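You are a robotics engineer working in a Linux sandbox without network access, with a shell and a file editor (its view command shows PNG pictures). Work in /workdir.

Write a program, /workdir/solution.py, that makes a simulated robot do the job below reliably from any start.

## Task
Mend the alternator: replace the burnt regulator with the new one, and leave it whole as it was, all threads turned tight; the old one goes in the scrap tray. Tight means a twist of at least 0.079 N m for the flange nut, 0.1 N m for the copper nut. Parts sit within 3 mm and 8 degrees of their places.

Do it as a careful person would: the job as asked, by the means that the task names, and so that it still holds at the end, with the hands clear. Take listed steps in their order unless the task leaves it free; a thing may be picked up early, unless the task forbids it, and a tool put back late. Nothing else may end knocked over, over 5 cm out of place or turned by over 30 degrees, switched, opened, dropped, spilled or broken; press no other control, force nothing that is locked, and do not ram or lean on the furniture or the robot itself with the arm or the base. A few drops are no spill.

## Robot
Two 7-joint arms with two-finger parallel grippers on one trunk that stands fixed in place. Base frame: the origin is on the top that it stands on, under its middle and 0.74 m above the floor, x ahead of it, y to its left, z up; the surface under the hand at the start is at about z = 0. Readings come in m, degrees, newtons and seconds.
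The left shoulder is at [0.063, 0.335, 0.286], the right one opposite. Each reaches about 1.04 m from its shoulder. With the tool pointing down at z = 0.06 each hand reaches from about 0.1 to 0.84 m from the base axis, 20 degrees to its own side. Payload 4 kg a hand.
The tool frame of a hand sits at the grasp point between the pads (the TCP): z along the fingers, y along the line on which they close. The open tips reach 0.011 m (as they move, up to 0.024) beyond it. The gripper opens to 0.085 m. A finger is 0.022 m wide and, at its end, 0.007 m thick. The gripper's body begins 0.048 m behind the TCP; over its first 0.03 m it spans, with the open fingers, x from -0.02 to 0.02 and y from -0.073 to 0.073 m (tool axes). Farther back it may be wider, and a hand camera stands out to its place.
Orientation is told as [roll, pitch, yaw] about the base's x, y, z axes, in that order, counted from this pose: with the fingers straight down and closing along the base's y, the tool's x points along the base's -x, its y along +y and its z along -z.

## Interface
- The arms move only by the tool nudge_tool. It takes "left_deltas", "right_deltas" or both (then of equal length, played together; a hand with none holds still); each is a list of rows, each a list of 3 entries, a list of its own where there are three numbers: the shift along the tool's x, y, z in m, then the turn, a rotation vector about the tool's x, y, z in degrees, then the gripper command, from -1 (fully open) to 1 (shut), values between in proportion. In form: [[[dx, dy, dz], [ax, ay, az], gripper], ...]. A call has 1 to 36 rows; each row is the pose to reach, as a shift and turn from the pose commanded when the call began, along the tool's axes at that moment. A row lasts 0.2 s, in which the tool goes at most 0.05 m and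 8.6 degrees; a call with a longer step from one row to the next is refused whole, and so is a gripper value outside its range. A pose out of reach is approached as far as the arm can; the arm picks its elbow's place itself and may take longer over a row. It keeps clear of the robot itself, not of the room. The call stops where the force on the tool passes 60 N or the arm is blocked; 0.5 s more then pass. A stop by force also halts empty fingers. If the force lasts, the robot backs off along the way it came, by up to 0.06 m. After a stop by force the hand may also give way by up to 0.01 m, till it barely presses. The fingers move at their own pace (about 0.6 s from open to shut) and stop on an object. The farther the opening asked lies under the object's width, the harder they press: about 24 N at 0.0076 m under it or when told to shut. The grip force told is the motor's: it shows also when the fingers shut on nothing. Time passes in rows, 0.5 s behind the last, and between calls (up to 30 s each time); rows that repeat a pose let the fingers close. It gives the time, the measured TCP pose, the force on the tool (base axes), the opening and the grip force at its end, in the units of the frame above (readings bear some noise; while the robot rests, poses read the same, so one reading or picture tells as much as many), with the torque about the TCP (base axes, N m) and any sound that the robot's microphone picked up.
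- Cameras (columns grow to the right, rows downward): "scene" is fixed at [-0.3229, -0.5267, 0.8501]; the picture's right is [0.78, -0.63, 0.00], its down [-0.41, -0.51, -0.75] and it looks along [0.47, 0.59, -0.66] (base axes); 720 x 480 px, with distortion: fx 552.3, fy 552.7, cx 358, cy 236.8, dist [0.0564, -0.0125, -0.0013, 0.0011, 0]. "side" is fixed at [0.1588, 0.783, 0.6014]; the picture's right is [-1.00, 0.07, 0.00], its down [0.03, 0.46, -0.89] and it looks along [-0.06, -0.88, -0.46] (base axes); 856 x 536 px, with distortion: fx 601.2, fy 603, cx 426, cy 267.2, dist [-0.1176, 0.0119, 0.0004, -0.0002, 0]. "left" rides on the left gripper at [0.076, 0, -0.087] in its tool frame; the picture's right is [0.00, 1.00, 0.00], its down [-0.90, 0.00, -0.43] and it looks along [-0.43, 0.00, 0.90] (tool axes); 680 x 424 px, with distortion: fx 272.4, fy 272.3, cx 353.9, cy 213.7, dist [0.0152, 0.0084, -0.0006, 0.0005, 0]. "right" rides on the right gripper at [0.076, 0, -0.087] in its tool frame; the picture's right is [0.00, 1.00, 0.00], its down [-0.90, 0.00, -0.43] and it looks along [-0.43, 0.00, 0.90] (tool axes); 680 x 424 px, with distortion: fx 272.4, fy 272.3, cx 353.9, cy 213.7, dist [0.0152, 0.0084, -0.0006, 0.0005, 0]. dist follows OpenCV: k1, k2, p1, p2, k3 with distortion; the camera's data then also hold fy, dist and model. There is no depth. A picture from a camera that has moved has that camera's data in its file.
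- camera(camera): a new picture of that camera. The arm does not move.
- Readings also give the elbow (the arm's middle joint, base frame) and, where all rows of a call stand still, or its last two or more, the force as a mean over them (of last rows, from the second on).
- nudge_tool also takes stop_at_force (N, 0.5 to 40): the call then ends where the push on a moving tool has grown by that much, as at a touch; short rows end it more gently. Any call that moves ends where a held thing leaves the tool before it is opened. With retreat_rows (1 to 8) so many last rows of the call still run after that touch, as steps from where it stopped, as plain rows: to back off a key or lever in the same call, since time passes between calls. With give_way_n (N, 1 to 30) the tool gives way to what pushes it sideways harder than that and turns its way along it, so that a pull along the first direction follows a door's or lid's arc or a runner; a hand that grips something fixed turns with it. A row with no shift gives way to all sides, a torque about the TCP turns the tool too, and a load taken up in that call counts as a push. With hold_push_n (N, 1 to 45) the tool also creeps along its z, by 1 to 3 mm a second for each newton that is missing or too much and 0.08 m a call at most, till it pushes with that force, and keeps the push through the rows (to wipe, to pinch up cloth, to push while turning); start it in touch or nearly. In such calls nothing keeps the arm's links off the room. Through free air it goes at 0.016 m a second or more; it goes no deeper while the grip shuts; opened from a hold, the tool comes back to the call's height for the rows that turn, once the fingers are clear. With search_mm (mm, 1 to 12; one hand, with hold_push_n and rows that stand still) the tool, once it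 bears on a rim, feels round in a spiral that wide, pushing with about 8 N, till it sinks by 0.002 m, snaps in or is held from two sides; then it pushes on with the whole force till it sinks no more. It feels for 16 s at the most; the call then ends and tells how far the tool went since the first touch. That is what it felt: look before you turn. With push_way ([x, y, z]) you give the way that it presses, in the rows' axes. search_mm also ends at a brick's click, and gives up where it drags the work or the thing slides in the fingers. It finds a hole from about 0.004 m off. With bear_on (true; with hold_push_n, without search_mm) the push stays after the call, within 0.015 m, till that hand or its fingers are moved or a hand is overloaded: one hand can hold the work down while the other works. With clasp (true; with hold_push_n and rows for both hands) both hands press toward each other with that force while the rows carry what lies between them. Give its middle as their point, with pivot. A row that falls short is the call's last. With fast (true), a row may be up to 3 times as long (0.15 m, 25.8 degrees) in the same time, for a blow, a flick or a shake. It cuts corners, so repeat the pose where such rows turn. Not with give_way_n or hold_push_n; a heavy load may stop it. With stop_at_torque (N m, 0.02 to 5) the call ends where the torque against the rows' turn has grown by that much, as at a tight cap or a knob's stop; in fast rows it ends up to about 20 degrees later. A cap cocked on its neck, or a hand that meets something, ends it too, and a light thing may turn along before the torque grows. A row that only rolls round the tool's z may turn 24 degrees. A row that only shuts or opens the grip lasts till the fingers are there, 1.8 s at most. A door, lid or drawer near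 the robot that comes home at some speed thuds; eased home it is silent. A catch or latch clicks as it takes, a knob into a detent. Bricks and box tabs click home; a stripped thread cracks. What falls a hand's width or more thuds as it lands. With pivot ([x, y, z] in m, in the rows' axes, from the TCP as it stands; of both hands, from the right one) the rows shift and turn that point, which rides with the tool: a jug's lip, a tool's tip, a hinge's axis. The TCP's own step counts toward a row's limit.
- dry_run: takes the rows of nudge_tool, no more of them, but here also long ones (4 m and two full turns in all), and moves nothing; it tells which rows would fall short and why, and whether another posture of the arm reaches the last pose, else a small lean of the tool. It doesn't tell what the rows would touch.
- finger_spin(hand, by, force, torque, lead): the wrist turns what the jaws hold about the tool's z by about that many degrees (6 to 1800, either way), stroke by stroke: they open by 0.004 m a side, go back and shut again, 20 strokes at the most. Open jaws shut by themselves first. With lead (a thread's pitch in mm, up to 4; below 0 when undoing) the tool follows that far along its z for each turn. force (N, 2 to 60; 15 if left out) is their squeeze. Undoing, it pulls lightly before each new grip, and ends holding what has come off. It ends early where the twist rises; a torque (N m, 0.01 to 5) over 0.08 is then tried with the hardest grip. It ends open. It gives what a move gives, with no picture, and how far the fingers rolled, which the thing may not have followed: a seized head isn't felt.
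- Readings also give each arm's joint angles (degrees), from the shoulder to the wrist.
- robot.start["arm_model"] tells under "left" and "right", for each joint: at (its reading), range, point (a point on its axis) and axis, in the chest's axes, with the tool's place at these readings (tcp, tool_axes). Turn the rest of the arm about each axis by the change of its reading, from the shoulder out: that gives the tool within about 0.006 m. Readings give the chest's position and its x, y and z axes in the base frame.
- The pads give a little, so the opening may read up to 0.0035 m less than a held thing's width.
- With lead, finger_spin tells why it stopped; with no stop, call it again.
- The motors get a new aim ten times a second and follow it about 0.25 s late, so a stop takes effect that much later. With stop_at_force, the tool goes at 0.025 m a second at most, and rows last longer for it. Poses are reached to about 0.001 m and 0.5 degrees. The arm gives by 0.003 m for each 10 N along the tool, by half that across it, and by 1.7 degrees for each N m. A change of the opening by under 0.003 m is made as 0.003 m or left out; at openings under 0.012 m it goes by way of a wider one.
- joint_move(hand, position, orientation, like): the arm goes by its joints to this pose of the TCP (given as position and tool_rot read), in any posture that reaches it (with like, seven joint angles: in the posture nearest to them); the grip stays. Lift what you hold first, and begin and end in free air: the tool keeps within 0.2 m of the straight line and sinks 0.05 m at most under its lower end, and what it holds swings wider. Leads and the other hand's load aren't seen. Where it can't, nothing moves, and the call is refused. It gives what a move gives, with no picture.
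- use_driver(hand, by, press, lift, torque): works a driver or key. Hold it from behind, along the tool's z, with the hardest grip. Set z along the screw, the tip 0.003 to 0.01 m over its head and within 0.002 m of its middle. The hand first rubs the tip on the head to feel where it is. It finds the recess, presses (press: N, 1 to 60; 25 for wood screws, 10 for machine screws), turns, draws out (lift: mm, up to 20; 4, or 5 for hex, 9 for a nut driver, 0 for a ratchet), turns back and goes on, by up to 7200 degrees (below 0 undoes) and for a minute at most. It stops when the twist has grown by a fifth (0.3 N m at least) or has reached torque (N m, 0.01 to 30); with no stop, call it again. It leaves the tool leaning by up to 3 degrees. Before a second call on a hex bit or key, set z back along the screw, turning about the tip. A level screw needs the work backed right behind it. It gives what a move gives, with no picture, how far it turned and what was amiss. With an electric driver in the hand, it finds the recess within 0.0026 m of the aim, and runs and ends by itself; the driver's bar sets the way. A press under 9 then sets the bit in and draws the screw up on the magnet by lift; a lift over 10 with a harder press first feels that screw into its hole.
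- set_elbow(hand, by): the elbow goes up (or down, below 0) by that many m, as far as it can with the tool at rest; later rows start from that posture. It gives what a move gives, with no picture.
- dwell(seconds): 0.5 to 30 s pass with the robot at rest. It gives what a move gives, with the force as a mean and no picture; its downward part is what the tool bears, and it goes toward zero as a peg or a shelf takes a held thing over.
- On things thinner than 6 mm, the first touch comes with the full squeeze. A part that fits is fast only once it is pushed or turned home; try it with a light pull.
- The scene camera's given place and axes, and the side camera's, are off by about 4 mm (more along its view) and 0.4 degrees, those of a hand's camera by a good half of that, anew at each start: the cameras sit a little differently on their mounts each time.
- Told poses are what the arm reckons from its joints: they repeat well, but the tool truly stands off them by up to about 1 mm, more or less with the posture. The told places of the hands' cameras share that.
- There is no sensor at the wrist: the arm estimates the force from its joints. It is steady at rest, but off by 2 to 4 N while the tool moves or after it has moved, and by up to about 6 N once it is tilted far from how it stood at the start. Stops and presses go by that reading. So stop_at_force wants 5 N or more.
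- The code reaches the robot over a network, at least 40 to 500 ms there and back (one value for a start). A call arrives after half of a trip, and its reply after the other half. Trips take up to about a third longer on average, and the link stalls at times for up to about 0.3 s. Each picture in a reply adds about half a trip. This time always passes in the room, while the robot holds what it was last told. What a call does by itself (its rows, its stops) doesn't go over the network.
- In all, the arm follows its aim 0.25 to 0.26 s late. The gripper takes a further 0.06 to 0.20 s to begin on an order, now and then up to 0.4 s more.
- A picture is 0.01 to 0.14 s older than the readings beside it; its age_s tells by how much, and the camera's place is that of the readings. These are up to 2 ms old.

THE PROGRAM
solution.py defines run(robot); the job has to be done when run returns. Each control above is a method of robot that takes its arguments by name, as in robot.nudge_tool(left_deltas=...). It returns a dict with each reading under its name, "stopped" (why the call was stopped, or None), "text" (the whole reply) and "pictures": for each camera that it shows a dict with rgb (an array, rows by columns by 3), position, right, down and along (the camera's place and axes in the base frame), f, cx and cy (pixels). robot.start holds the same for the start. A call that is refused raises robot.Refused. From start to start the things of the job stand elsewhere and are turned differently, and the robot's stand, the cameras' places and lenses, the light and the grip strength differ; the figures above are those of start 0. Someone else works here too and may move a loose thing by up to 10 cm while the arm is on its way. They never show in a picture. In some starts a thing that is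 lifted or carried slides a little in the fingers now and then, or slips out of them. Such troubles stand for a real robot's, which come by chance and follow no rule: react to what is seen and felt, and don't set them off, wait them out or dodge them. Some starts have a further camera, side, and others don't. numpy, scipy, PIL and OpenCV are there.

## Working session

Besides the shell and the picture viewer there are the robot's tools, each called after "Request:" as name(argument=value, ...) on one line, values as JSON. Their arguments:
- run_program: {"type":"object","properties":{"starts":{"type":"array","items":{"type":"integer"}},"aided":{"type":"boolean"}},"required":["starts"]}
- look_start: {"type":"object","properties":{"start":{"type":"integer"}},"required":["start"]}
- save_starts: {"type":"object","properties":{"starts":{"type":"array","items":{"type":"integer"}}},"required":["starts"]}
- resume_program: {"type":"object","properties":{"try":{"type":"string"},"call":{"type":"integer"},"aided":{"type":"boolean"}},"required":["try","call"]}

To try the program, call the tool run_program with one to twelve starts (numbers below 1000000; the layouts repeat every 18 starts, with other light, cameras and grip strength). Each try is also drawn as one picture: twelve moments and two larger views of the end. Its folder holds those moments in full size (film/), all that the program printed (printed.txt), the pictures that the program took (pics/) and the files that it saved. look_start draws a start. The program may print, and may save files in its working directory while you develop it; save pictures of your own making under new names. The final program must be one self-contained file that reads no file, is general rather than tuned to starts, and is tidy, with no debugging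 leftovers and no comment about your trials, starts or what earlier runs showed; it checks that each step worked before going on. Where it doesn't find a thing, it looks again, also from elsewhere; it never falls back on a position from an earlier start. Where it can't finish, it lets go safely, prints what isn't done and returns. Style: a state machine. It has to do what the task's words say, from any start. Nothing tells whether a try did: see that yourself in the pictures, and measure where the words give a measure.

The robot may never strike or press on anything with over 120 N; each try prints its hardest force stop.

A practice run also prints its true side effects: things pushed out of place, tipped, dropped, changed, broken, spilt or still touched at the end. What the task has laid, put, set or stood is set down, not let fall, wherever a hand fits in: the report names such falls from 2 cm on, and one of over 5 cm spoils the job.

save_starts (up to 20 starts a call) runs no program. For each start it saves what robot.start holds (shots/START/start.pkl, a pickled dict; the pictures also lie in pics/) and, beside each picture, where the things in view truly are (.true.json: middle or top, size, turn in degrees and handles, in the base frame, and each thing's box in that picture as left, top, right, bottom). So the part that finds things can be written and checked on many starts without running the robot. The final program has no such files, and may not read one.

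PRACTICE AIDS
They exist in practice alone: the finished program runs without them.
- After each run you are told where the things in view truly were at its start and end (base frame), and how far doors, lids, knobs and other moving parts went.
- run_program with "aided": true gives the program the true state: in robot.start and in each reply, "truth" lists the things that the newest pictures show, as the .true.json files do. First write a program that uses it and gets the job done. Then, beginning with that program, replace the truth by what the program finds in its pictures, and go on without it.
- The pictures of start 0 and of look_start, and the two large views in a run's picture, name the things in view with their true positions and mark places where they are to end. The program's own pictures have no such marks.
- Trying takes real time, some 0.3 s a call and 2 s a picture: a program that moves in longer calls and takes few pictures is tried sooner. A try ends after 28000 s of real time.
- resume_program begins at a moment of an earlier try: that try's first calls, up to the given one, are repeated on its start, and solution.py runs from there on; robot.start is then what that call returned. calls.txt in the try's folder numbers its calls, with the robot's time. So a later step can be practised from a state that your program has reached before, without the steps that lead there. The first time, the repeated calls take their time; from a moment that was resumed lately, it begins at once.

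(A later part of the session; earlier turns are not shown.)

```bash
cd /workdir && sed -n 420,662p src/f_job.py
```

```text
        load = [apply(inverse(self.grip), self.part.kind.skin)] if self.laden else []
        arm.jaws = arm.jaws if jaws is None else jaws
        arm.unwind_wrist()
        for again in (False, True):
            if again or arm.twisted:
                self.untwist(arm.wrist_at(goal), load)
            there = self.move(goal, load)
            if there and not arm.twisted:
                break
        if not there:
            raise NoWay("there is no clear way for the arm")
        if self.laden:
            self.check_hold()

    def move(self, goal, load):
        """Goes to the goal if there is a clear way, and tells whether there is."""
        poses = self.bench.way(self.arm, goal, load)
        if poses and not self.arm.play(poses):
            raise Trouble(f"the arm has not got there ({self.arm.stopped})")
        return bool(poses)

    def untwist(self, wrist, load):
        """Gives the arm an easy posture, high above the things."""
        arm, hub = self.arm, frame(270, -30 * self.arm.sign, 400)
        if not self.move(arm.with_wrist(hub, arm.wrist), load):
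            arm.rise(hub[2, 3] - arm.aim[2, 3])
        if arm.pose[2, 3] > 340:
            arm.untwist(arm.with_wrist(hub, wrist))

    def withdraw(self):
        self.travel(self.arm.with_wrist(frame(300, 520 * self.arm.sign, 420), -35 * self.arm.sign), WIDE)

    def use(self, arm):
        """Lets this arm do the work, with the other out of its way."""
        if arm is not self.arm:
            self.withdraw()
            self.arm = arm
        return arm

    @property
    def laden(self):
        return self.part is not None and self.part.place is Place.HAND

    def holds(self):
        return self.arm.jaws == SHUT and self.arm.opening > self.grasp.width - 3

    def check_hold(self):
        if not self.holds():
            raise Trouble("it has slipped out of the fingers")

    def merit(self, arm, pose, grasp, obstacles):
        """How good it is to hold a part so at this pose; below zero it cannot be done."""
        hand = pose @ grasp.pose
        room = self.bench.room(arm, hand, grasp.opening, obstacles)
        return -1 if room < 1.5 else 4 + min(room, 12) - abs(arm.wrist_at(hand)) / 50

    def best_grasp(self, arm, grasps, pose):
        """The best of these grasps for the part at this pose, or None."""
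        part, bench = self.part, self.bench
        obstacles = bench.obstacles(but=part, alternator=not part.on_top)
        if part.on_top and part.rests[0].round and apart(pose, self.seat(part)) > 5:
            obstacles += bench.on_alternator(TOP_SOLIDS)
        round_seat = bench.landmarks(alternator=False)

        def worth(grasp):
            here = self.merit(arm, pose, grasp, obstacles)
            if here < 0 or not grasp.serves or arm is self.right:
                return here
            if part.kind.round or part.kind.tilt:
                return 20 + here
            there = self.merit(arm, self.seat(part), grasp, round_seat)
            return 20 + here + 2 * there if there >= 0 else -1

        best = max(grasps, key=worth)
        return best if worth(best) >= 0 else None

    def way_to_take(self):
        """With which arm and grasp the loose part can be taken up, or None."""
        plain = self.part.kind.grasps
        cramped = [[grasp.cramped(lean) for grasp in plain for lean in {-by, by}] for by in (0, 15, 30, 45)]
        for grasps, arm in itertools.product((plain, *cramped), (self.left, self.right)):
            if grasp := self.best_grasp(arm, grasps, self.part.pose):
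                return arm, grasp
        return None

    def leaning_release(self):
        """How the hand stands over the table when it lets the tipped part tumble upright."""
        kind, lean = self.part.kind, lean_of(frame(yaw=-yaw_of(self.grip)) @ self.grip)[1]
        hand = motion(turn=(0, max(lean - kind.tilt, -kind.lean), 0))
        lowest = min(apply(hand @ inverse(self.grip), kind.shape.outline)[:, 2].min(),
                     apply(hand, hand_skin(round(self.arm.opening)))[:, 2].min() - 2)
        return Grasp(raised(hand, -lowest), self.grasp.width, self.grasp.width + 24, serves=False)

    def turning_spot(self, release):
        arm = self.left
        for pose in itertools.islice(self.bench.turning_spots(arm, self.part, release), 150):
            way = arm.righting(pose @ release.pose)[::-1]
            if arm.can_follow(arm.lines([arm.aim, at_height(arm.aim, 200), *way, pose @ release.pose])):
                return pose
        raise Trouble("there is no room to turn it over")

    def parking(self, part, grasp):
        """A pose on the table at which the part can be set down and taken up again."""
        obstacles = self.bench.obstacles(but=part)
        again = grasp if grasp.serves else part.kind.grasps[0]
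        near = part.pose if part is self.new else self.seat(part)
        for least in (12, 6):
            for poses in self.bench.spots(self.left, part, near):
                merits = [min(self.merit(arm, pose, one, obstacles)
                              for arm, one in {(self.arm, grasp), (self.left, again)}) for pose in poses]
                if max(merits) >= least:
                    return poses[np.argmax(merits)]
        raise Trouble("there is no room for it on the table")

    def take(self, pose):
        """Comes down on the part at this pose and shuts the fingers on it."""
        arm, part, grasp = self.arm, self.part, self.grasp
        if grasp is None:
            raise Trouble("the hand cannot get at it")
        hand = pose @ grasp.pose
        self.travel(raised(hand, 30), grasp.opening)
        if not arm.feel(hand, step=5):
            raise Trouble("the fingers have met something")
        arm.set_jaws(SHUT)
        if part.kind.pitch:
            self.find_flats()
        if abs(arm.opening - grasp.width) > 2:
            raise Trouble("the fingers have not taken it")
        part.misses.clear()
        x, _, z = (inverse(hand) @ arm.pose)[:3, 3]
        self.grip = grasp.pose @ frame(x, 0, z)

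    def lift(self):
        """Lifts the part in the fingers clear of what it is on."""
        arm, part, start = self.arm, self.part, self.arm.aim
        height = max(self.clear_height(), start[2, 3] + 5) if part.on_top else start[2, 3] + 20
        part.place, part.rise = Place.HAND, None
        lifted = arm.feel(at_height(start, height), step=5, force=15)
        self.check_hold()
        if not lifted:
            arm.feel(start)
            self.let_go()
            raise Trouble("it does not come off")

    def set_down(self, pose, place):
        arm, part = self.arm, self.part
        hand = pose @ self.grip
        self.travel(raised(hand, 35))
        arm.feel(raised(hand, -1), step=5, force=7)
        self.check_hold()
        if arm.pose[2, 3] > hand[2, 3] + 10:
            raise Trouble("something is in the way of setting it down")
        held = arm.pose @ inverse(self.grip)
        part.pose, part.place = frame(*held[:2, 3], pose[2, 3], yaw_of(held)), place
        self.let_go()
        seen = sight(arm.look(), part.kind, part.pose, (2, 2, 0, 0, 0, 4))
        if seen is None:
            raise Trouble("it does not lie where it was set down")
        part.pose = seen

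    def let_go(self):
        arm = self.arm
        arm.set_jaws(max(self.grasp.opening if self.grasp else WIDE, arm.jaws))
        arm.rise(HOVER, step=15)

    # ------------------------------------------------------------------------ nuts

    def nut_pose(self):
        return raised(self.seat(self.part), self.part.rise or 0)

    def regrip_nut(self, turn):
        place = (self.nut_pose() @ self.grasp.pose)[:3, 3]
        if not self.arm.regrip(turn, self.grasp.opening, frame(*place, yaw_of(self.arm.aim))):
            raise Trouble(f"the wrist has been stopped ({self.arm.stopped})")
        self.check_hold()

    def feel_stud(self):
        """Mends the alternator's place by where the jaws are drawn when they hold a nut on its stud."""
        across, middle = self.arm.pose[:2, 1], self.bench.alternator[:2, 3]
        self.felt.append((across, across @ (self.arm.pose[:2, 3] - self.seat(self.part)[:2, 3] + middle)))
        ways, places = map(np.array, zip(*self.felt))
        middle += np.linalg.solve(ways.T @ ways + 0.5 * np.eye(2), ways.T @ (places - ways @ middle))

    def find_flats(self):
        """Regrips until the jaws lie on two flats."""
        arm, grasp = self.arm, self.grasp
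        turn = math.copysign(17, -arm.wrist_at(arm.aim))
        for _ in range(6):
            if arm.opening < grasp.width + 0.55:
                return
            if arm.opening > 1.16 * grasp.width + 0.6:
                arm.set_jaws(grasp.opening)
                arm.go(raised(arm.aim, 1.5), touching=True)
                arm.set_jaws(SHUT)
            else:
                arm.regrip(turn, grasp.opening)
        raise Trouble("the jaws do not find its flats")

    def stroke(self, turn):
        part = self.part
        rise = min((part.rise or 0) + part.kind.pitch * turn / 360, part.kind.thread + 0.7)
        if not self.arm.roll(turn, rise - (part.rise or 0)):
            raise Trouble(f"the turn has been stopped ({self.arm.stopped})")
        part.rise = rise

    def turn_till_jaws_part(self):
        """Turns on until the nut's corners force the jaws apart, which takes more than the twist asked."""
        flats = self.arm.opening
        for _ in range(24):
            self.arm.roll(-5)
            flats = min(flats, self.arm.opening)
            if self.arm.opening > flats + 0.65:
                return
        raise Trouble("it does not get tight")

    def comes_free(self):
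        """Tries with a light pull whether the nut is off its thread."""
        arm, before = self.arm, self.arm.aim
        height = arm.pose[2, 3]
        arm.go(raised(before, 3), touching=True)
        if arm.pose[2, 3] > height + 1.6:
            return True
        arm.go(before, touching=True)
        return False

    def unscrew(self):
        arm, part, nut = self.arm, self.part, self.nut_pose()
        self.grasp = min((grasp for grasp in part.kind.grasps if grasp.serves),
                         key=lambda grasp: abs(arm.wrist_at(nut @ grasp.pose) + STROKE / 2))
        self.take(nut)
        self.grip = self.grasp.pose
        for _ in range(16):
            self.stroke(STROKE)
            if part.rise > part.kind.thread - 1.2 * part.kind.pitch and self.comes_free():
                return
            self.feel_stud()
            self.regrip_nut(-STROKE)
            self.feel_stud()
        raise Trouble("it does not come off its thread")


def run(robot):
    Job(robot).run()
```

```bash
cd /workdir && cat src/e_bench.py
```

```text
# ---------------------------------------------------------------------------- the bench

WORK_AREA = (-50, 560, -380, 380)
HOVER = 45


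@dataclass(eq=False)
class Grasp:
    """Where the hand takes a part, in the part's frame.

    serves tells whether the part can be fitted from this grasp or, if it is tipped, turned over.
    """
    pose: np.ndarray
    width: float
    opening: float
    serves: bool = True

    def leant(self, lean):
        """The same grasp, leant over the fingertips' lower corner."""
        corner = frame(11 * np.sign(lean), 0, -finger_reach(self.width))
        shift = frame(x=-4 * np.sign(lean))
        return replace(self, pose=self.pose @ shift @ corner @ motion(turn=(0, lean, 0)) @ inverse(corner))

    def cramped(self, lean):
        return replace(self.leant(lean), opening=self.width + 8, serves=self.serves and lean == 0)


@dataclass(eq=False)
class Kind:
    """What parts of one kind share while they rest on the same side.

    travel is the way from clear of the studs to the seat. A tipped kind leans by tilt toward
    its x, and is let go with the hand leaning back by lean.
    """
    shape: Shape
    bodies: tuple
    grasps: list
    travel: float
    symmetry: int = 360
    pitch: float = 0.0
    thread: float = 0.0
    tilt: float = 0.0
    lean: float = 0.0

    @property
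    def round(self):
        """Whether it may lie or sit turned any way."""
        return self.symmetry < 360

    @cached_property
    def skin(self):
        return np.vstack([body.skin(8) for body in self.bodies])

    def also_taken(self, grasps):
        return replace(self, grasps=grasps + self.grasps)

    def tipped(self, tilt, grasps, lean=64, yaw=0, symmetry=360, shape=None):
        """The same part, turned by yaw about its own axis and then tipped over."""
        shape, rest = shape or self.shape, motion(turn=(0, tilt, 0)) @ frame(yaw=yaw)
        points = apply(rest, shape.outline)
        low, high = points.min(0), points.max(0)
        rest = frame(*-(low + high)[:2] / 2, -low[2]) @ rest
        bodies = tuple(body.moved(rest) for body in self.bodies)
        return Kind(shape.moved(rest), bodies, grasps, self.travel, symmetry, tilt=tilt, lean=lean)


def grasps_about(x, y, z, yaws, width, serves=True):
    return [Grasp(frame(x, y, z, yaw), width, width + 14, serves) for yaw in yaws]


def turning(x, z, width, yaws=(0,), lean=0):
    """Grasps of a tipped part at x: those that turn it over, and some that only move it."""
    hands = [frame(x, 0, z, yaw) @ frame(x=0 if lean else 6) for yaw in yaws]
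    return ([Grasp(hand, width, width + 14).leant(lean) for hand in hands]
            + grasps_about(x, 0, z, (0, 180), width, serves=False))


def round_kind(shape, radius, height, width, grip_height, travel, symmetry=360, **more):
    grasps = [Grasp(frame(z=grip_height, yaw=30 + yaw), width, width + 14, symmetry != 60 or yaw % 60 == 0)
              for yaw in range(0, 360, 15)]
    return Kind(shape, (column(circle(0, 0, radius, 12), 0, height),), grasps, travel, symmetry, **more)


def nut_rests(flange, flats, bore, pitch, thread, travel):
    nut = round_kind(nut_shape(flange, flats, bore), flange / 2, 8.8, flats, 26.5, travel, 60,
                     pitch=pitch, thread=thread)
    on_side, on_head = (lying_nut_shape(flange, flats, bore, on_flat) for on_flat in (True, False))
    return (nut, nut.tipped(104, turning(-3.5, 26.5, flange), shape=on_side),
            nut.tipped(180, turning(0, 26.5, flange, range(0, 360, 15)), symmetry=15, shape=on_head))


FLANGE_NUT_RESTS = nut_rests(14, 10.1, 6, pitch=1.0, thread=6.3, travel=18)
COPPER_NUT_RESTS = nut_rests(17, 12.9, 8, pitch=1.25, thread=7.5, travel=20)
BUSH = round_kind(bush_shape(), 10.5, 12, 20.9, 26, 32, symmetry=15)
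BUSH_RESTS = BUSH, BUSH.tipped(90, turning(0, 27, 20.9))
COVER = round_kind(cover_shape(), 66, 48, 27.1, 57, 64)
GUARD = Kind(guard_shape(), (box((-17.5, 12.5), (-12.5, 12.5), (0, 23)),),
             grasps_about(2, 0, 35, (0, 180), 24.7)
             + grasps_about(0, 0, 35, (22, 158, 202, 338), 24.7, serves=False)
             + grasps_about(-2.5, 0, 35, (90, 270), 29.9, serves=False), 27)
GUARD_RESTS = (GUARD, GUARD.tipped(61, turning(0, 27, 24.7), yaw=180),
               GUARD.tipped(90, turning(0, 28, 24.7, lean=26)),
               GUARD.tipped(180, turning(-2.5, 29, 24.7, lean=26)))
REGULATOR = Kind(
    regulator_shape(), (box((-29.4, 16.5), (-21.6, 21.6), (0, 22)), box((-6.4, 6.4), (-46.4, 46.4), (0, 24))),
    grasps_about(-20, 0, 25, (0, 180), 43.9)
    + grasps_about(-6.4, 0, 25, (90, 270), 46, serves=False)
    + grasps_about(-4.4, -24, 25, (90, 270), 26.4, serves=False)
    + grasps_about(-4.4, 24, 25, (90, 270), 26.4, serves=False), 45)
OVERTURNED = REGULATOR.tipped(
    180, grasps_about(0, -13.6, 28, (90, 270), 43.9, serves=False), lean=76, yaw=90)
BURNT_RESTS = REGULATOR, OVERTURNED.also_taken(grasps_about(0, 0, 28, (0, 180), 46, serves=False))
NEW_RESTS = REGULATOR, OVERTURNED.also_taken(turning(0, 28, 46, (0, 180), lean=45))


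class Place(enum.Enum):
    SEAT, HAND, LOOSE, TRAY, UNKNOWN = range(5)


@dataclass(eq=False)
class Part:
    """rests are the kinds as which it can lie, the upright one first; kind is how it lies now.

    seat is in the alternator's frame. rise is how far a nut that is not tight stands above it.
    """
    name: str
    rests: tuple
    seat: np.ndarray
    place: Place = Place.SEAT
    pose: np.ndarray = None
    rise: float = None
    misses: list = field(default_factory=list)

    def __post_init__(self):
        self.kind = self.rests[0]

    def missed(self, kind, pose):
        """How often it has not been got from here, when it was taken to lie so."""
        return sum(kind is other and math.dist(pose[:3, 3], miss[:3, 3]) < 8 for other, miss in self.misses)

    @property
    def look_height(self):
        """The hand's height above it for a close look."""
        return self.rests[0].grasps[0].pose[2, 3] + HOVER

    @property
    def on_top(self):
        """Whether it is on the alternator, in its seat or not."""
        return self.place is Place.SEAT or self.place is Place.LOOSE and self.pose[2, 3] > 100


@cache
def hand_skin(opening):
    return np.vstack([solid.skin(8) for solid in (*finger_solids(opening), *WRIST_SOLIDS)])


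def gap(poses, points, obstacles):
    """The least distance from the obstacles that the points keep at all these poses."""
    points = np.vstack([apply(pose, points) for pose in poses]).astype(np.float32)
    low, high = points.min(0) - 30, points.max(0) + 30
    return min([solid.gap(points).min() for solid in obstacles
                if (solid.corners.max(0) > low).all() and (solid.corners.min(0) < high).all()] + [30])


def over_table(point):
    return WORK_AREA[0] < point[0] < WORK_AREA[1] and WORK_AREA[2] - 30 < point[1] < WORK_AREA[3] + 30


class Bench:
    """What is known of the table and of what stands on it."""
    CELL = 4
    XS, YS = np.arange(-40, 621, CELL), np.arange(-420, 521, CELL)
    CELLS = level(lattice(XS, YS), 0)

    def __init__(self, parts):
        self.parts = parts
        self.alternator = self.wall = self.leaflet = self.tray = self.bare = None
        self.kept_free, self.spoilt = [], []

    def on_alternator(self, solids):
        return [solid.moved(self.alternator) for solid in solids]

    def landmarks(self, alternator=True):
        """The big things, as far as they have been found."""
        solids = [*POST_SOLIDS, *(column(circle(60, y, 58, 12), 0, 340) for y in (-330, 330))]
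        if alternator and self.alternator is not None:
            solids += self.on_alternator(ALTERNATOR_SOLIDS)
        if self.wall is not None:
            solids.append(WALL_SOLID.moved(self.wall))
        if self.leaflet is not None:
            solids.append(LEAFLET_SOLID.moved(self.leaflet))
        if self.tray is not None:
            solids += [wall.moved(self.tray) for wall in TRAY_WALLS]
        return solids

    def lying(self, but=None):
        return [body.moved(part.pose) for part in self.parts for body in part.kind.bodies
                if part.place in (Place.LOOSE, Place.TRAY) and part is not but]

    def obstacles(self, but=None, alternator=True):
        return self.landmarks(alternator) + self.lying(but)

    def ground(self, part, eye, top):
        """Places in view on which a lost part may lie, with the alternator's top so high."""
        plate, _, body, _ = self.on_alternator(ALTERNATOR_SOLIDS)
        open_cells = binary_dilation(self.bare.reshape(len(self.XS), -1), iterations=4).ravel()
        for solid in self.landmarks():
            open_cells |= solid.gap(self.CELLS) < 60
        cells = self.CELLS[open_cells & (np.linalg.norm(self.CELLS[:, :2] - eye[:2], axis=1) < 1.2 * eye[2])]
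        places = (cells[:, None] + level(lattice((-1, 1), (-1, 1)), 0)).reshape(-1, 3)
        for solid, z in ((TRAY_SOLID.moved(self.tray), TRAY_FLOOR), (plate, 12), (body, top)):
            places[solid.gap(places + (0, 0, 1)) < 0, 2] = z
        for solid in self.obstacles(but=part):
            places = places[~solid.blocks(eye, places + (0, 0, 8), swell=-1) | (places[:, 2] == top)]
        return places[self.vacant(part, places, 4)]

    def vacant(self, part, places, margin):
        """Which of the places are not taken up by the other parts or the alternator's bolts."""
        solids = self.lying(but=part) + self.on_alternator(BOLT_SOLIDS)
        solids += self.on_alternator(TOP_SOLIDS) if part.rests[0].pitch else []
        return np.all([solid.gap(places + (0, 0, 4)) > margin for solid in solids], axis=0)

    def was_bare(self, pose):
        return self.bare[np.linalg.norm(self.CELLS - pose[:3, 3], axis=1).argmin()] and pose[2, 3] < 1

    def room(self, arm, pose, opening, obstacles):
        """How clear the hand stays when it comes straight down to this pose."""
        skin = hand_skin(round(opening))
        if not (arm.reaches(pose) and arm.reaches(raised(pose, 110))) or apply(pose, skin)[:, 2].min() < 0.5:
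            return -1
        return gap([raised(pose, by) for by in (0, 25, 60)], skin, obstacles)

    def lookout(self, arm, pose, above, wrists=(0, 60, -60, 120, -120)):
        """A free pose of the hand, at least so high above this one, from which its camera sees it."""
        obstacles = self.obstacles()
        for more, back, wrist in itertools.product((0, 50, 110, 180), (-0.3, 0.3), wrists):
            hand = arm.with_wrist(raised(pose, above + more), wrist) @ frame(x=back * (above + more))
            if (arm.reaches(hand) and over_table(hand[:3, 3])
                    and gap([hand, raised(hand, 40)], hand_skin(WIDE), obstacles) >= 15):
                return hand
        return None

    def elbow_room(self, part):
        """For each cell, how far the bare table goes on about it when the part is away."""
        free = self.bare.copy()
        for solid in self.obstacles(but=part) + self.kept_free + [TRAY_SOLID.moved(self.tray)]:
            free &= solid.gap(self.CELLS + (0, 0, 4)) > 0
        for spot in self.spoilt:
            free &= np.linalg.norm(self.CELLS - spot[:3, 3], axis=1) > 10
        free = np.pad(free.reshape(len(self.XS), -1), 1).astype(np.uint8)
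        return self.CELL * cv2.distanceTransform(free, cv2.DIST_L2, 5)[1:-1, 1:-1]

    def turning_spots(self, arm, part, release):
        """Poses on the table at which the leaning hand can let go of the part, the best first."""
        distance, obstacles = self.elbow_room(part), self.obstacles(but=part)
        skin, places = hand_skin(round(release.opening)), self.CELLS[:, :2]
        low, spare = skin[apply(release.pose, skin)[:, 2] < 25], distance.ravel() - part.kind.shape.radius
        span = np.linalg.norm(places - arm.shoulder[:2], axis=1)
        in_reach = np.minimum(span - NEAREST, FARTHEST - span)
        worth = (np.minimum(spare, 55) + np.minimum(in_reach, 50)
                 - 0.05 * np.linalg.norm(places - self.alternator[:2, 3], axis=1))
        usable = (spare >= 5) & (in_reach > 20) & (places[:, 0] > 40) & (places % (4 * self.CELL) == 0).all(1)
        for place in places[usable][np.argsort(-worth[usable])]:
            poses = [frame(*place, yaw=yaw) for yaw in range(0, 360, 15)]
            for pose in sorted(poses, key=lambda pose: abs(abs(arm.wrist_at(pose)) - 50)):
                hand = pose @ release.pose
                cells = ((apply(hand, low)[:, :2] - places[0]) / self.CELL).round().astype(int)
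                forearm = between(*arm.links(hand), 30)
                if (distance[tuple(np.clip(cells, 0, np.array(distance.shape) - 1).T)].all()
                        and over_table(forearm[-1])
                        and all(solid.gap(forearm).min() > 60 for solid in obstacles)
                        and self.room(arm, hand, release.opening, obstacles) >= 8
                        and gap(arm.righting(hand), skin, obstacles) >= 8):
                    yield pose

    def spots(self, arm, part, near):
        """Bare places for a part, the handiest first: for each, the poses in which it fits there."""
        distance = self.elbow_room(part)
        steps, yaws = self.CELL * np.arange(-17, 18), np.arange(0, 360, 15)
        spare = []
        for yaw in yaws:
            patch = apply(frame(yaw=-yaw), level(lattice(steps, steps), 4))
            footprint = np.any([body.gap(patch) < 1 for body in part.kind.bodies], axis=0)
            spare.append(cv2.erode(distance, footprint.reshape(len(steps), -1).astype(np.uint8)).ravel())
        spare, places = np.array(spare), self.CELLS[:, :2]
        span = np.linalg.norm(places - arm.shoulder[:2], axis=1)
        cost = np.linalg.norm(places - near[:2, 3], axis=1) - 12 * np.minimum(spare.max(0), 38)
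        usable = ((spare.max(0) >= 8) & (span > NEAREST + 10) & (span < FARTHEST - 30)
                  & (places[:, 0] > 20) & (np.abs(places[:, 1]) <= arm.shoulder[1] + 10))
        while usable.any():
            best = np.where(usable, cost, np.inf).argmin()
            usable &= np.linalg.norm(places - places[best], axis=1) > 15
            enough = spare[:, best] >= max(8, min(24, spare[:, best].max() - 4))
            yield [frame(*places[best], yaw=yaw) for yaw in yaws[enough]]

    def way(self, arm, goal, load=()):
        """A clear way up, across and down to the goal, as low as can be, or None."""
        start, obstacles = arm.aim, self.obstacles()
        points = np.vstack([hand_skin(round(max(arm.opening, arm.jaws))), *load])
        lowest = max(start[2, 3], goal[2, 3], 100 if apart(start, goal) > 30 else 0)
        heights = [*np.arange(lowest, max(lowest, 400) + 1, 15), *np.arange(100, lowest, 30)]
        middle = frame(*(start[:3, 3] + goal[:3, 3]) / 2)
        for margin, ahead, z in itertools.product((10, 3), (None, 50, 110), heights):
            hubs = [] if ahead is None else [
                arm.with_wrist(frame(x=ahead) @ middle, arm.wrist_at(end)) for end in (start, goal)]
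            corners = [at_height(corner, max(z, corner[2, 3])) for corner in (start, *hubs, goal)]
            across = [arm.under_ceiling(pose) for pose in corners[:1] + arm.lines(corners, 22, 16)]
            if all(map(arm.reaches, across[1:])) and gap(across, points, obstacles) >= margin:
                across = [arm.under_ceiling(pose) for pose in corners[:1] + arm.lines(corners, 35, 7.5)]
                poses = arm.lines([start, *across, goal])
                if arm.can_follow(poses):
                    return poses + [goal]
        return None
```

```bash
cd /workdir && cat src/d_arm.py; cat dev/log.py; cat dev/ts.sh dev/sum.sh dev/l.sh dev/b.sh; cat dev/room.py
```

```text
# ---------------------------------------------------------------------------- the arms

SHUT, WIDE = 0.0, 85.0
TOOL_AXES = np.array([1, -1, -1])
UPPER_ARM, FOREARM, WRIST_HEIGHT = 421, 314, 310
NEAREST, FARTHEST, WRIST_LIMIT, BEND_LIMIT = 250, 715, 150, 115


class Arm:
    """One arm: its readings and its moves."""

    def __init__(self, robot, side):
        self.robot, self.side = robot, side
        self.sign = 1 if side == "left" else -1
        self.shoulder = np.array([60.0, 330.0 * self.sign, 286.0])
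        self.read(robot.start)
        self.mount = inverse(self.pose) @ camera_pose(robot.start["pictures"][side])
        self.mount_error = np.eye(4)
        self.aim, self.jaws = self.pose, WIDE

    def read(self, reply):
        turn = Rotation.from_euler("xyz", reply[f"{self.side}_tool_rot"], degrees=True)
        self.pose = motion(1000 * np.array(reply[f"{self.side}_position"], float),
                           turn.as_rotvec(degrees=True)) @ frame(yaw=180)
        self.opening = 1000 * reply[f"{self.side}_width"]
        self.stopped = reply.get("stopped")
        self.joints = np.array(reply[f"{self.side}_joint angles"], float)
        last_joint = -self.sign * self.joints[6]
        self.wrist = last_joint + wrap(self.wrist_at(self.pose) - last_joint)

    def look(self):
        return Picture(self.robot.camera(camera=self.side)["pictures"][self.side], self)

    def bearing(self, pose):
        x, y = pose[:2, 3] - self.shoulder[:2]
        return math.degrees(math.atan2(y, x))

    def wrist_at(self, pose):
        return wrap(yaw_of(pose) - self.bearing(pose))

    def with_wrist(self, pose, wrist):
        return frame(*pose[:3, 3], self.bearing(pose) + wrist)

    def links(self, pose):
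        """Where elbow and wrist are for this pose, with the elbow at its highest."""
        wrist = apply(pose, (0, 0, WRIST_HEIGHT))
        span = math.dist(wrist, self.shoulder)
        out = (wrist - self.shoulder) / span
        up, along = (0, 0, 1) - out[2] * out, (span ** 2 + UPPER_ARM ** 2 - FOREARM ** 2) / (2 * span)
        height = math.sqrt(max(0.0, UPPER_ARM ** 2 - along ** 2))
        return self.shoulder + along * out + height * up / np.linalg.norm(up), wrist

    def reaches(self, pose):
        elbow, wrist = self.links(pose)
        return (NEAREST <= math.dist(wrist, self.shoulder) <= FARTHEST + 1
                and abs(self.wrist_at(pose)) <= WRIST_LIMIT + 1
                and (elbow - wrist) @ pose[:3, 2] >= FOREARM * math.cos(math.radians(BEND_LIMIT)))

    def under_ceiling(self, pose):
        """The pose, lowered as far as the arm's length asks."""
        wrist = apply(pose, (0, 0, WRIST_HEIGHT)) - self.shoulder
        return raised(pose, min(0.0, math.sqrt(max(0.0, FARTHEST ** 2 - wrist[:2] @ wrist[:2])) - wrist[2]))

    def line(self, start, end, step=45.0, turn_step=8.0):
        """Poses on a straight line, turning the way that the wrist allows."""
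        turn = self.wrist_at(end) - self.wrist_at(start) + self.bearing(end) - self.bearing(start)
        shift, lean = end[:3, 3] - start[:3, 3], lean_of(end) - lean_of(start)
        count = math.ceil(max(0.1, np.linalg.norm(shift) / step, math.hypot(turn, *lean) / turn_step))
        return [motion(start[:3, 3] + share * shift, lean_of(start) + share * lean)
                @ frame(yaw=yaw_of(start) + share * turn) for share in np.arange(1, count + 1) / count]

    def lines(self, corners, step=45.0, turn_step=8.0):
        return [pose for start, end in zip(corners, corners[1:])
                for pose in self.line(start, end, step, turn_step)]

    def righting(self, pose):
        """Poses on the way from a leaning pose up to an upright one."""
        upright = self.under_ceiling(frame(*pose[:2, 3], 220, yaw_of(pose)))
        return self.lines([pose, raised(pose, 50), upright], step=20)

    def rows(self, poses, jaws):
        rows, last = [], np.zeros(3)
        for pose, width in zip(poses, jaws):
            step = inverse(self.aim) @ pose
            turn = turn_of(step)
            if np.linalg.norm(turn - last) > 180:
                turn *= 1 - 360 / np.linalg.norm(turn)
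            last = turn
            rows.append([(step[:3, 3] * TOOL_AXES / 1000).tolist(), (turn * TOOL_AXES).tolist(),
                         float(np.clip(1 - 2 * width / WIDE, -1, 1))])
        return {f"{self.side}_deltas": rows}

    def can_follow(self, poses):
        some = poses[::-1][::math.ceil(len(poses) / 30)][::-1]
        return "every row is in reach" in self.robot.dry_run(**self.rows(some, [self.jaws] * len(some)))

    def play(self, poses, jaws=None, touching=False, **options):
        """Runs through the poses with the jaws so wide at each; tells whether the last was reached."""
        jaws = jaws or [self.jaws] * len(poses)
        for first in range(0, len(poses), 36):
            some, widths = poses[first:first + 36], jaws[first:first + 36]
            self.read(self.robot.nudge_tool(**self.rows(some, widths), **options))
            self.jaws, miss = widths[-1], inverse(some[-1]) @ self.pose
            if self.stopped or np.linalg.norm(miss[:3, 3]) > 8:
                self.aim = self.pose
                return False
            self.aim = some[-1] if touching else some[-1] @ motion(0.4 * miss[:3, 3], 0.4 * turn_of(miss))
        return True

    def go(self, pose, step=45.0, **options):
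        return self.play(self.line(self.aim, pose, step) + [pose], **options)

    def rise(self, by, step=45.0):
        """Goes straight up by so much, or as far as the arm's length allows."""
        goal = self.under_ceiling(raised(self.aim, by))
        if goal[2, 3] > self.aim[2, 3]:
            self.go(goal, step)

    def feel(self, pose, step=3.0, force=8.0):
        """Goes slowly to a pose, or to the first touch on the way."""
        return self.go(pose, step, touching=True, stop_at_force=force)

    def set_jaws(self, width):
        self.play([self.aim], [width], touching=True)

    @staticmethod
    def rolled(start, turn, rise=0.0):
        count = max(1, math.ceil(abs(turn) / 23.5))
        return [start @ frame(z=rise * share, yaw=turn * share)
                for share in np.arange(1, count + 1) / count]

    def roll(self, turn, rise=0.0):
        return self.play(self.rolled(self.aim, turn, rise), touching=True)

    def unwind_wrist(self):
        if abs(self.wrist) > WRIST_LIMIT + 1:
            self.roll(math.copysign(WRIST_LIMIT - 5, self.wrist) - self.wrist)

    @property
    def twisted(self):
        """Whether the joints along the arm have wound up toward their ends."""
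        return np.abs(self.joints[[0, 2, 4]]).max() > 145

    def untwist(self, pose):
        """Goes to the pose with those joints near their middles, by way of a lower elbow if need be."""
        half = self.sign * self.bearing(pose) / 2
        turn = Rotation.from_matrix((pose @ frame(yaw=180))[:3, :3]).as_euler("xyz", degrees=True)
        for elbow in (-40, -40, 80):
            try:
                self.read(self.robot.joint_move(
                    hand=self.side, position=(pose[:3, 3] / 1000).tolist(), orientation=turn.tolist(),
                    like=[-half, 5, half, 80, 0, 95, -self.sign * self.wrist_at(pose)]))
                break
            except self.robot.Refused:
                self.shift_elbow(elbow)
        self.aim = self.pose

    def shift_elbow(self, by):
        self.read(self.robot.set_elbow(hand=self.side, by=by / 1000))

    def lean(self, poses):
        """Runs through poses that lean the hand far over, and lifts the elbow again and again."""
        for first in range(0, len(poses), 4):
            self.shift_elbow(200)
            if not self.play(poses[first:first + 4]):
                return False
        return True

    def regrip(self, turn, opening, at=None):
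        """Opens, goes to a pose close by if one is given, rolls and shuts again."""
        poses = [self.aim] if at is None else [self.aim, at]
        poses += self.rolled(poses[-1], turn)
        return self.play(poses + poses[-1:], [opening] * len(poses) + [SHUT], touching=True)

    def spin(self, turn, lead, torque):
        """Lets the wrist turn a nut; tells whether the twist has stopped it."""
        self.read(self.robot.finger_spin(hand=self.side, by=turn, lead=lead, torque=torque))
        self.aim, self.jaws = self.pose, self.opening
        return bool(self.stopped)


# dev logging
import json as _json, pickle as _pickle, time as _time, traceback as _tb
_LOG=open('log.txt','w'); _PICS=[]; _J=[None]
np.set_printoptions(precision=1,suppress=True,linewidth=200)
def log(*a): _print(*a,file=_LOG,flush=True)
_print=print
def print(*a): log('PRINT',*a)
def P4(p): return np.r_[p[:3,3],yaw_of(p)]
def tpose(t):
    c=1000*np.array(t.get('centre',t.get('top'))); dx={'new regulator':6.4,'burnt regulator':6.4,'slip ring guard':2.5}.get(t['name'],0)
    return frame(c[0],c[1],1000*t.get('foot_top_z',[c[2]/1000])[0],t['yaw']+90)@frame(dx)
def truth_of(r,name,near):
    ts=[t for t in (r.get('truth') or []) if t['name']==name]
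    return min(ts,key=lambda t:np.linalg.norm(1000*np.array(t['centre'])-near[:3,3])) if ts else None
class Spy:
    def __init__(s,robot): s.r=robot; s.start=robot.start; s.Refused=robot.Refused; s.last=robot.start; s.n=0; s.clock=0
    def __getattr__(s,name):
        def call(**kw):
            r=getattr(s.r,name)(**kw); s.n+=1; j=_J[0]; s.clock=r.get('clock',s.clock)
            if name!='dry_run': s.last=r
            if name=='set_elbow': log('NOTE elbow',kw['by'],r[kw['hand']+'_elbow'],r.get('stopped') or '')
            if name in('nudge_tool','finger_spin','joint_move'):
                if name=='joint_move': log('NOTE untwist')
                h='right' if 'right_deltas' in kw or kw.get('hand')=='right' else 'left'
                pose=motion(1000*np.array(r[h+'_position']),Rotation.from_euler('xyz',r[h+'_tool_rot'],degrees=True).as_rotvec(degrees=True))@frame(yaw=180)
                t=j.part and truth_of(r,j.part.name,pose); x=''
                if t: x='T %s tilt %s'%(P4(inverse(pose)@tpose(t)) if apart(pose,tpose(t))<40 else 'abs %s'%P4(tpose(t)),t['tilt'])
                extra=[l for l in r['text'].split('\n') if any(w in l for w in('sound','heard','rolled','thud','crack','click','short'))]
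                log(f"  {s.n} [{r['clock']:.0f}] {h[0]} {len(kw.get(h+'_deltas',[]))} {P4(pose)} w={1000*r[h+'_width']:.1f} gf={r[h+'_grasp_force']} F={r[h+'_contact_force']} Tz={r[h+'_torque'][2]} q={[round(a) for a in r[h+'_joint angles']]} {x} {r['stopped'] or ''} {extra or ''}")
            elif name=='dry_run' and 'every row is in reach' not in r: log('  dry',r['text'][:200])
            return r
        return call
_look=Arm.look
def look(self):
    p=_look(self); j=_J[0]; p.n=self.robot.n
    _PICS.append(dict(n=p.n,side=self.side,hand=p.hand,opening=p.opening,error=self.mount_error,part=j.part and j.part.name,place=j.part and j.part.place.name,state=j.state,
                      tilt=j.part and j.part.kind.tilt,mount=self.mount,grip=j.grip,pose=j.part and j.part.pose,seat=j.part and j.part.seat,alt=None if j.bench.alternator is None else j.bench.alternator.copy(),leaflet=j.bench.leaflet,tray=j.bench.tray,truth=self.robot.last.get('truth')))
    _pickle.dump(_PICS,open('pics.pkl','wb')); log('  %d pic'%p.n); return p
Arm.look=look
_rate=rate
def rate(picture,kind,guess,*a,**k):
    s,q=_rate(picture,kind,guess,*a,**k); j=_J[0]
    if j.state=='SEARCH': return s,q
    t=truth_of(j.arm.robot.last,j.part.name,guess); x=''
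    if t: e=P4(q)-P4(tpose(t)); e[3]=0 if kind.round else wrap(e[3]); x='vs true %s tilt %s'%(e,t['tilt'])
    m=inverse(guess)@q
    log('    sight',j.part.name,getattr(kind,'tilt',0),'%.2f'%s,'vs guess %s'%np.r_[m[:3,3],turn_of(m)],x); return s,q
_lr=Job.likely_rests
def likely_rests(self,pictures,guess,slack):
    W=_lr(self,pictures,guess,slack); t=truth_of(self.arm.robot.last,self.part.name,guess)
    log('    rests',len(pictures),[(k.tilt,round(float(s),2),P4(q).round().tolist()) for s,k,q in W],'bare',self.bench.was_bare(guess),'true',t and ([round(1000*c) for c in t['centre']],t['tilt'])); return W
Job.likely_rests=likely_rests
_lp=Job.likely_places
def likely_places(self,pictures):
    L=_lp(self,pictures); ts=[([round(1000*c) for c in t['centre']],t['tilt']) for t in self.arm.robot.last.get('truth') or [] if t['name']==self.part.name]
    log('    places',[l[:3,3].round().tolist() for l in L],'true',ts); return L
Job.likely_places=likely_places
_scan=scan
def scan(p,k,places):
    return _scan(p,k,places)
_search=search
def search(pictures,pattern,area,screens=()):
    r=_search(pictures,pattern,area,screens)
    if area[1]-area[0]>50: log('    find',pattern.colour.__name__,len(pictures),P4(r[0]),round(float(r[1]),2))
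    return r
_step=Job.step
def step(self,state):
    self.state=state.name
    if state is State.BACK_OFF and self.part: log('NOTE',self.part.place.name,[(t['centre'],t['yaw'],t['tilt']) for t in (self.arm.robot.last.get('truth') or []) if t['name']==self.part.name])
    if state is not State.NEXT: log('STATE',state.name,self.part and self.part.name,self.part and self.part.kind.tilt,'call',self.arm.robot.n,'t',round(self.arm.robot.clock),'cpu',round(_time.process_time()))
    try: s=_step(self,state)
    except Trouble: raise
    except Exception: log(_tb.format_exc()); _print('ERROR',_tb.format_exc()[-200:]); raise
    if state is State.SURVEY: log('SURVEY',P4(self.bench.alternator),P4(self.bench.leaflet),P4(self.bench.tray),self.new.pose is not None and P4(self.new.pose),self.arm.mount_error[:3,3])
    return s
Job.step=step
def run(robot):
    j=_J[0]=DevJob(Spy(robot))
    try: j.run()
    except Exception: log(_tb.format_exc()); _print('CRASH',_tb.format_exc()[-300:])
    log('END t',j.arm.robot.clock); _print('end',j.state,j.part and j.part.name,round(j.arm.robot.clock))
DevJob=Job
#!/bin/bash
# ts.sh NNN : compact story of tip runs
for r in /workdir/runs/$1_*; do echo "== ${r##*_}"; python3 - $r/log.txt <<'P'
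import sys,re
out=[];last=None
for l in open(sys.argv[1]):
    l=l.rstrip()
    if l.startswith('TIP'): out.append('\n'+re.sub(r"\[[^]]*\] ","",l,count=1)[4:])
    elif l.startswith('    rests'): last=l
    elif l.startswith('STATE'):
        w=l.split(); s=w[1]
        if last and s=='PICK_UP':
            m=re.search(r'rests (\d) \[\(([\d.]+), ([\d.]+), \[([-\d.]+), ([-\d.]+)',last); t=re.search(r'true \(\[(-?\d+), (-?\d+), -?\d+\], (\d+)',last)
            if m: out.append('{%s:%s/%s%s}'%(m[2],m[3],m[1],' T%s d%.0f'%(t[3],((float(m[4])-int(t[1]))**2+(float(m[5])-int(t[2]))**2)**.5) if t else ' T?'))
            last=None
        if s in('TURN_OVER',): out.append('TURN@'+w[w.index('call')+1])
        if s in('PUT_ASIDE','SCRAP','FIT'): out.append(s[:3].lower())
    elif l.startswith('PRINT'): out.append('!'+' '.join(l.split()[-6:])[:50])
    elif l.startswith('NOTE LOST'): out.append('LOST')
    elif re.match(r'\w*Error|END',l): out.append('\n'+l[:200])
    elif 'blocked' in l: out.append('BLOCKED@'+l.split()[0])
print(' '.join(out))
P
done
#!/bin/bash
# sum.sh NNN : notable events of each try
for r in /workdir/runs/$1_*; do echo "== ${r##*_} gf=$(grep -o 'gf=[0-9.]*' $r/log.txt | cut -c4- | sort -n | tail -1) $(grep '^END' $r/log.txt)"; awk '/^STATE/{s=$0} /^(PRINT|MOVED|SEARCH|Traceback|[A-Za-z]*Error|NOTE [A-Z])|thud|crack|left the|slip.* out/{if($0!~/is mended/)print "  " substr(s,7,index(s," t ")-7) " :: " substr($0,1,170)}' $r/log.txt | head -${2:-6}; done
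#!/bin/bash
# l.sh RUN from to : compact log between two call numbers
awk -v a=$2 -v b=$3 '/^  [0-9]+ /{n=$1} n>=a&&n<=b&&!/ pic$/' /workdir/runs/$1/log.txt | sed 's/ q=\[[^]]*\]//; s/ Tz=[-0-9.]*//; s/ gf=[0-9.]*//; s/  */ /g; s/\[ /[/g; s/, /,/g' | cut -c1-${4:-170}
#!/bin/bash
# build: b.sh [tails...]
cd /workdir; cat src/[a-z]_*.py "$@" > solution.py; python3 -c "import ast;ast.parse(open('solution.py').read())"
exec(open('/workdir/dev/h.py').read())
import re
class R:
    start=pickle.load(open('shots/0/start.pkl','rb')); Refused=ValueError
    def dry_run(s,**k): return {'every row is in reach':1}
def job_of(run):
    D=pickle.load(open(run+'/pics.pkl','rb')); fs=sorted(f for f in glob.glob(run+'/pics/*.png') if not os.path.basename(f).startswith('000'))
    a=FakeArm(); a.mount=D[0]['mount']; a.mount_error=D[9]['error']
    P=[pic(f,a,d['hand'],d['opening']) for d,f in zip(D[:4],fs)]
    j=Job(R()); j.arm=j.left; j.use=lambda a:setattr(j,'arm',a); b=j.bench; d=D[9]; b.alternator,b.leaflet=d['alt'],d['leaflet']
    b.wall,j.ws=search(P,WALL_PATTERN,(450,800,-5,5),b.landmarks()); b.tray=d['tray']
    m=re.search(r'^SURVEY \[.*?\] \[.*?\] \[.*?\] \[(.*?)\]',open(run+'/log.txt').read(),re.M); j.new.pose=frame(*map(float,m[1].split())); j.new.place=Place.LOOSE
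    b.bare=bare_table(P,b.CELLS,b.landmarks())
    for body in b.lying(): b.bare|=body.gap(b.CELLS)<8
    todo=list(j.layers)
    for d in D:
        if d['state']=='PUT_ASIDE' and todo and d['part']==todo[0].name: p=todo.pop(0); p.pose=d['pose']; p.place=Place.LOOSE
    j.burnt.place=Place.TRAY; j.burnt.pose=raised(b.tray,4); j.P=P
    return j
def draw(j,extra=(),sc=2.2,txt=''):
    b=j.bench; X0,Y0=660,520; H,W=int(760/sc),int(1000/sc); M=np.zeros((H,W,3),np.uint8)
    uv=lambda p:np.c_[(Y0-p[:,1])/sc,(X0-p[:,0])/sc].round().astype(np.int32)
    for u in uv(b.CELLS[b.bare]): cv2.circle(M,tuple(map(int,u)),1,(120,120,120),-1)
    for s in b.obstacles(): cv2.polylines(M,[cv2.convexHull(uv(s.corners))],True,(0,200,255))
    for P in extra: cv2.polylines(M,[cv2.convexHull(uv(P))],True,(0,255,0))
    cv2.putText(M,txt,(3,12),0,.4,(0,255,255)); return M
if __name__=='__main__':
    ims=[]
    for run in sorted(glob.glob('runs/024_*'))[2:11]:
        j=job_of(run); ims.append(draw(j,txt=run[9:]+' %.2f'%j.ws))
    grid(ims,3)
```

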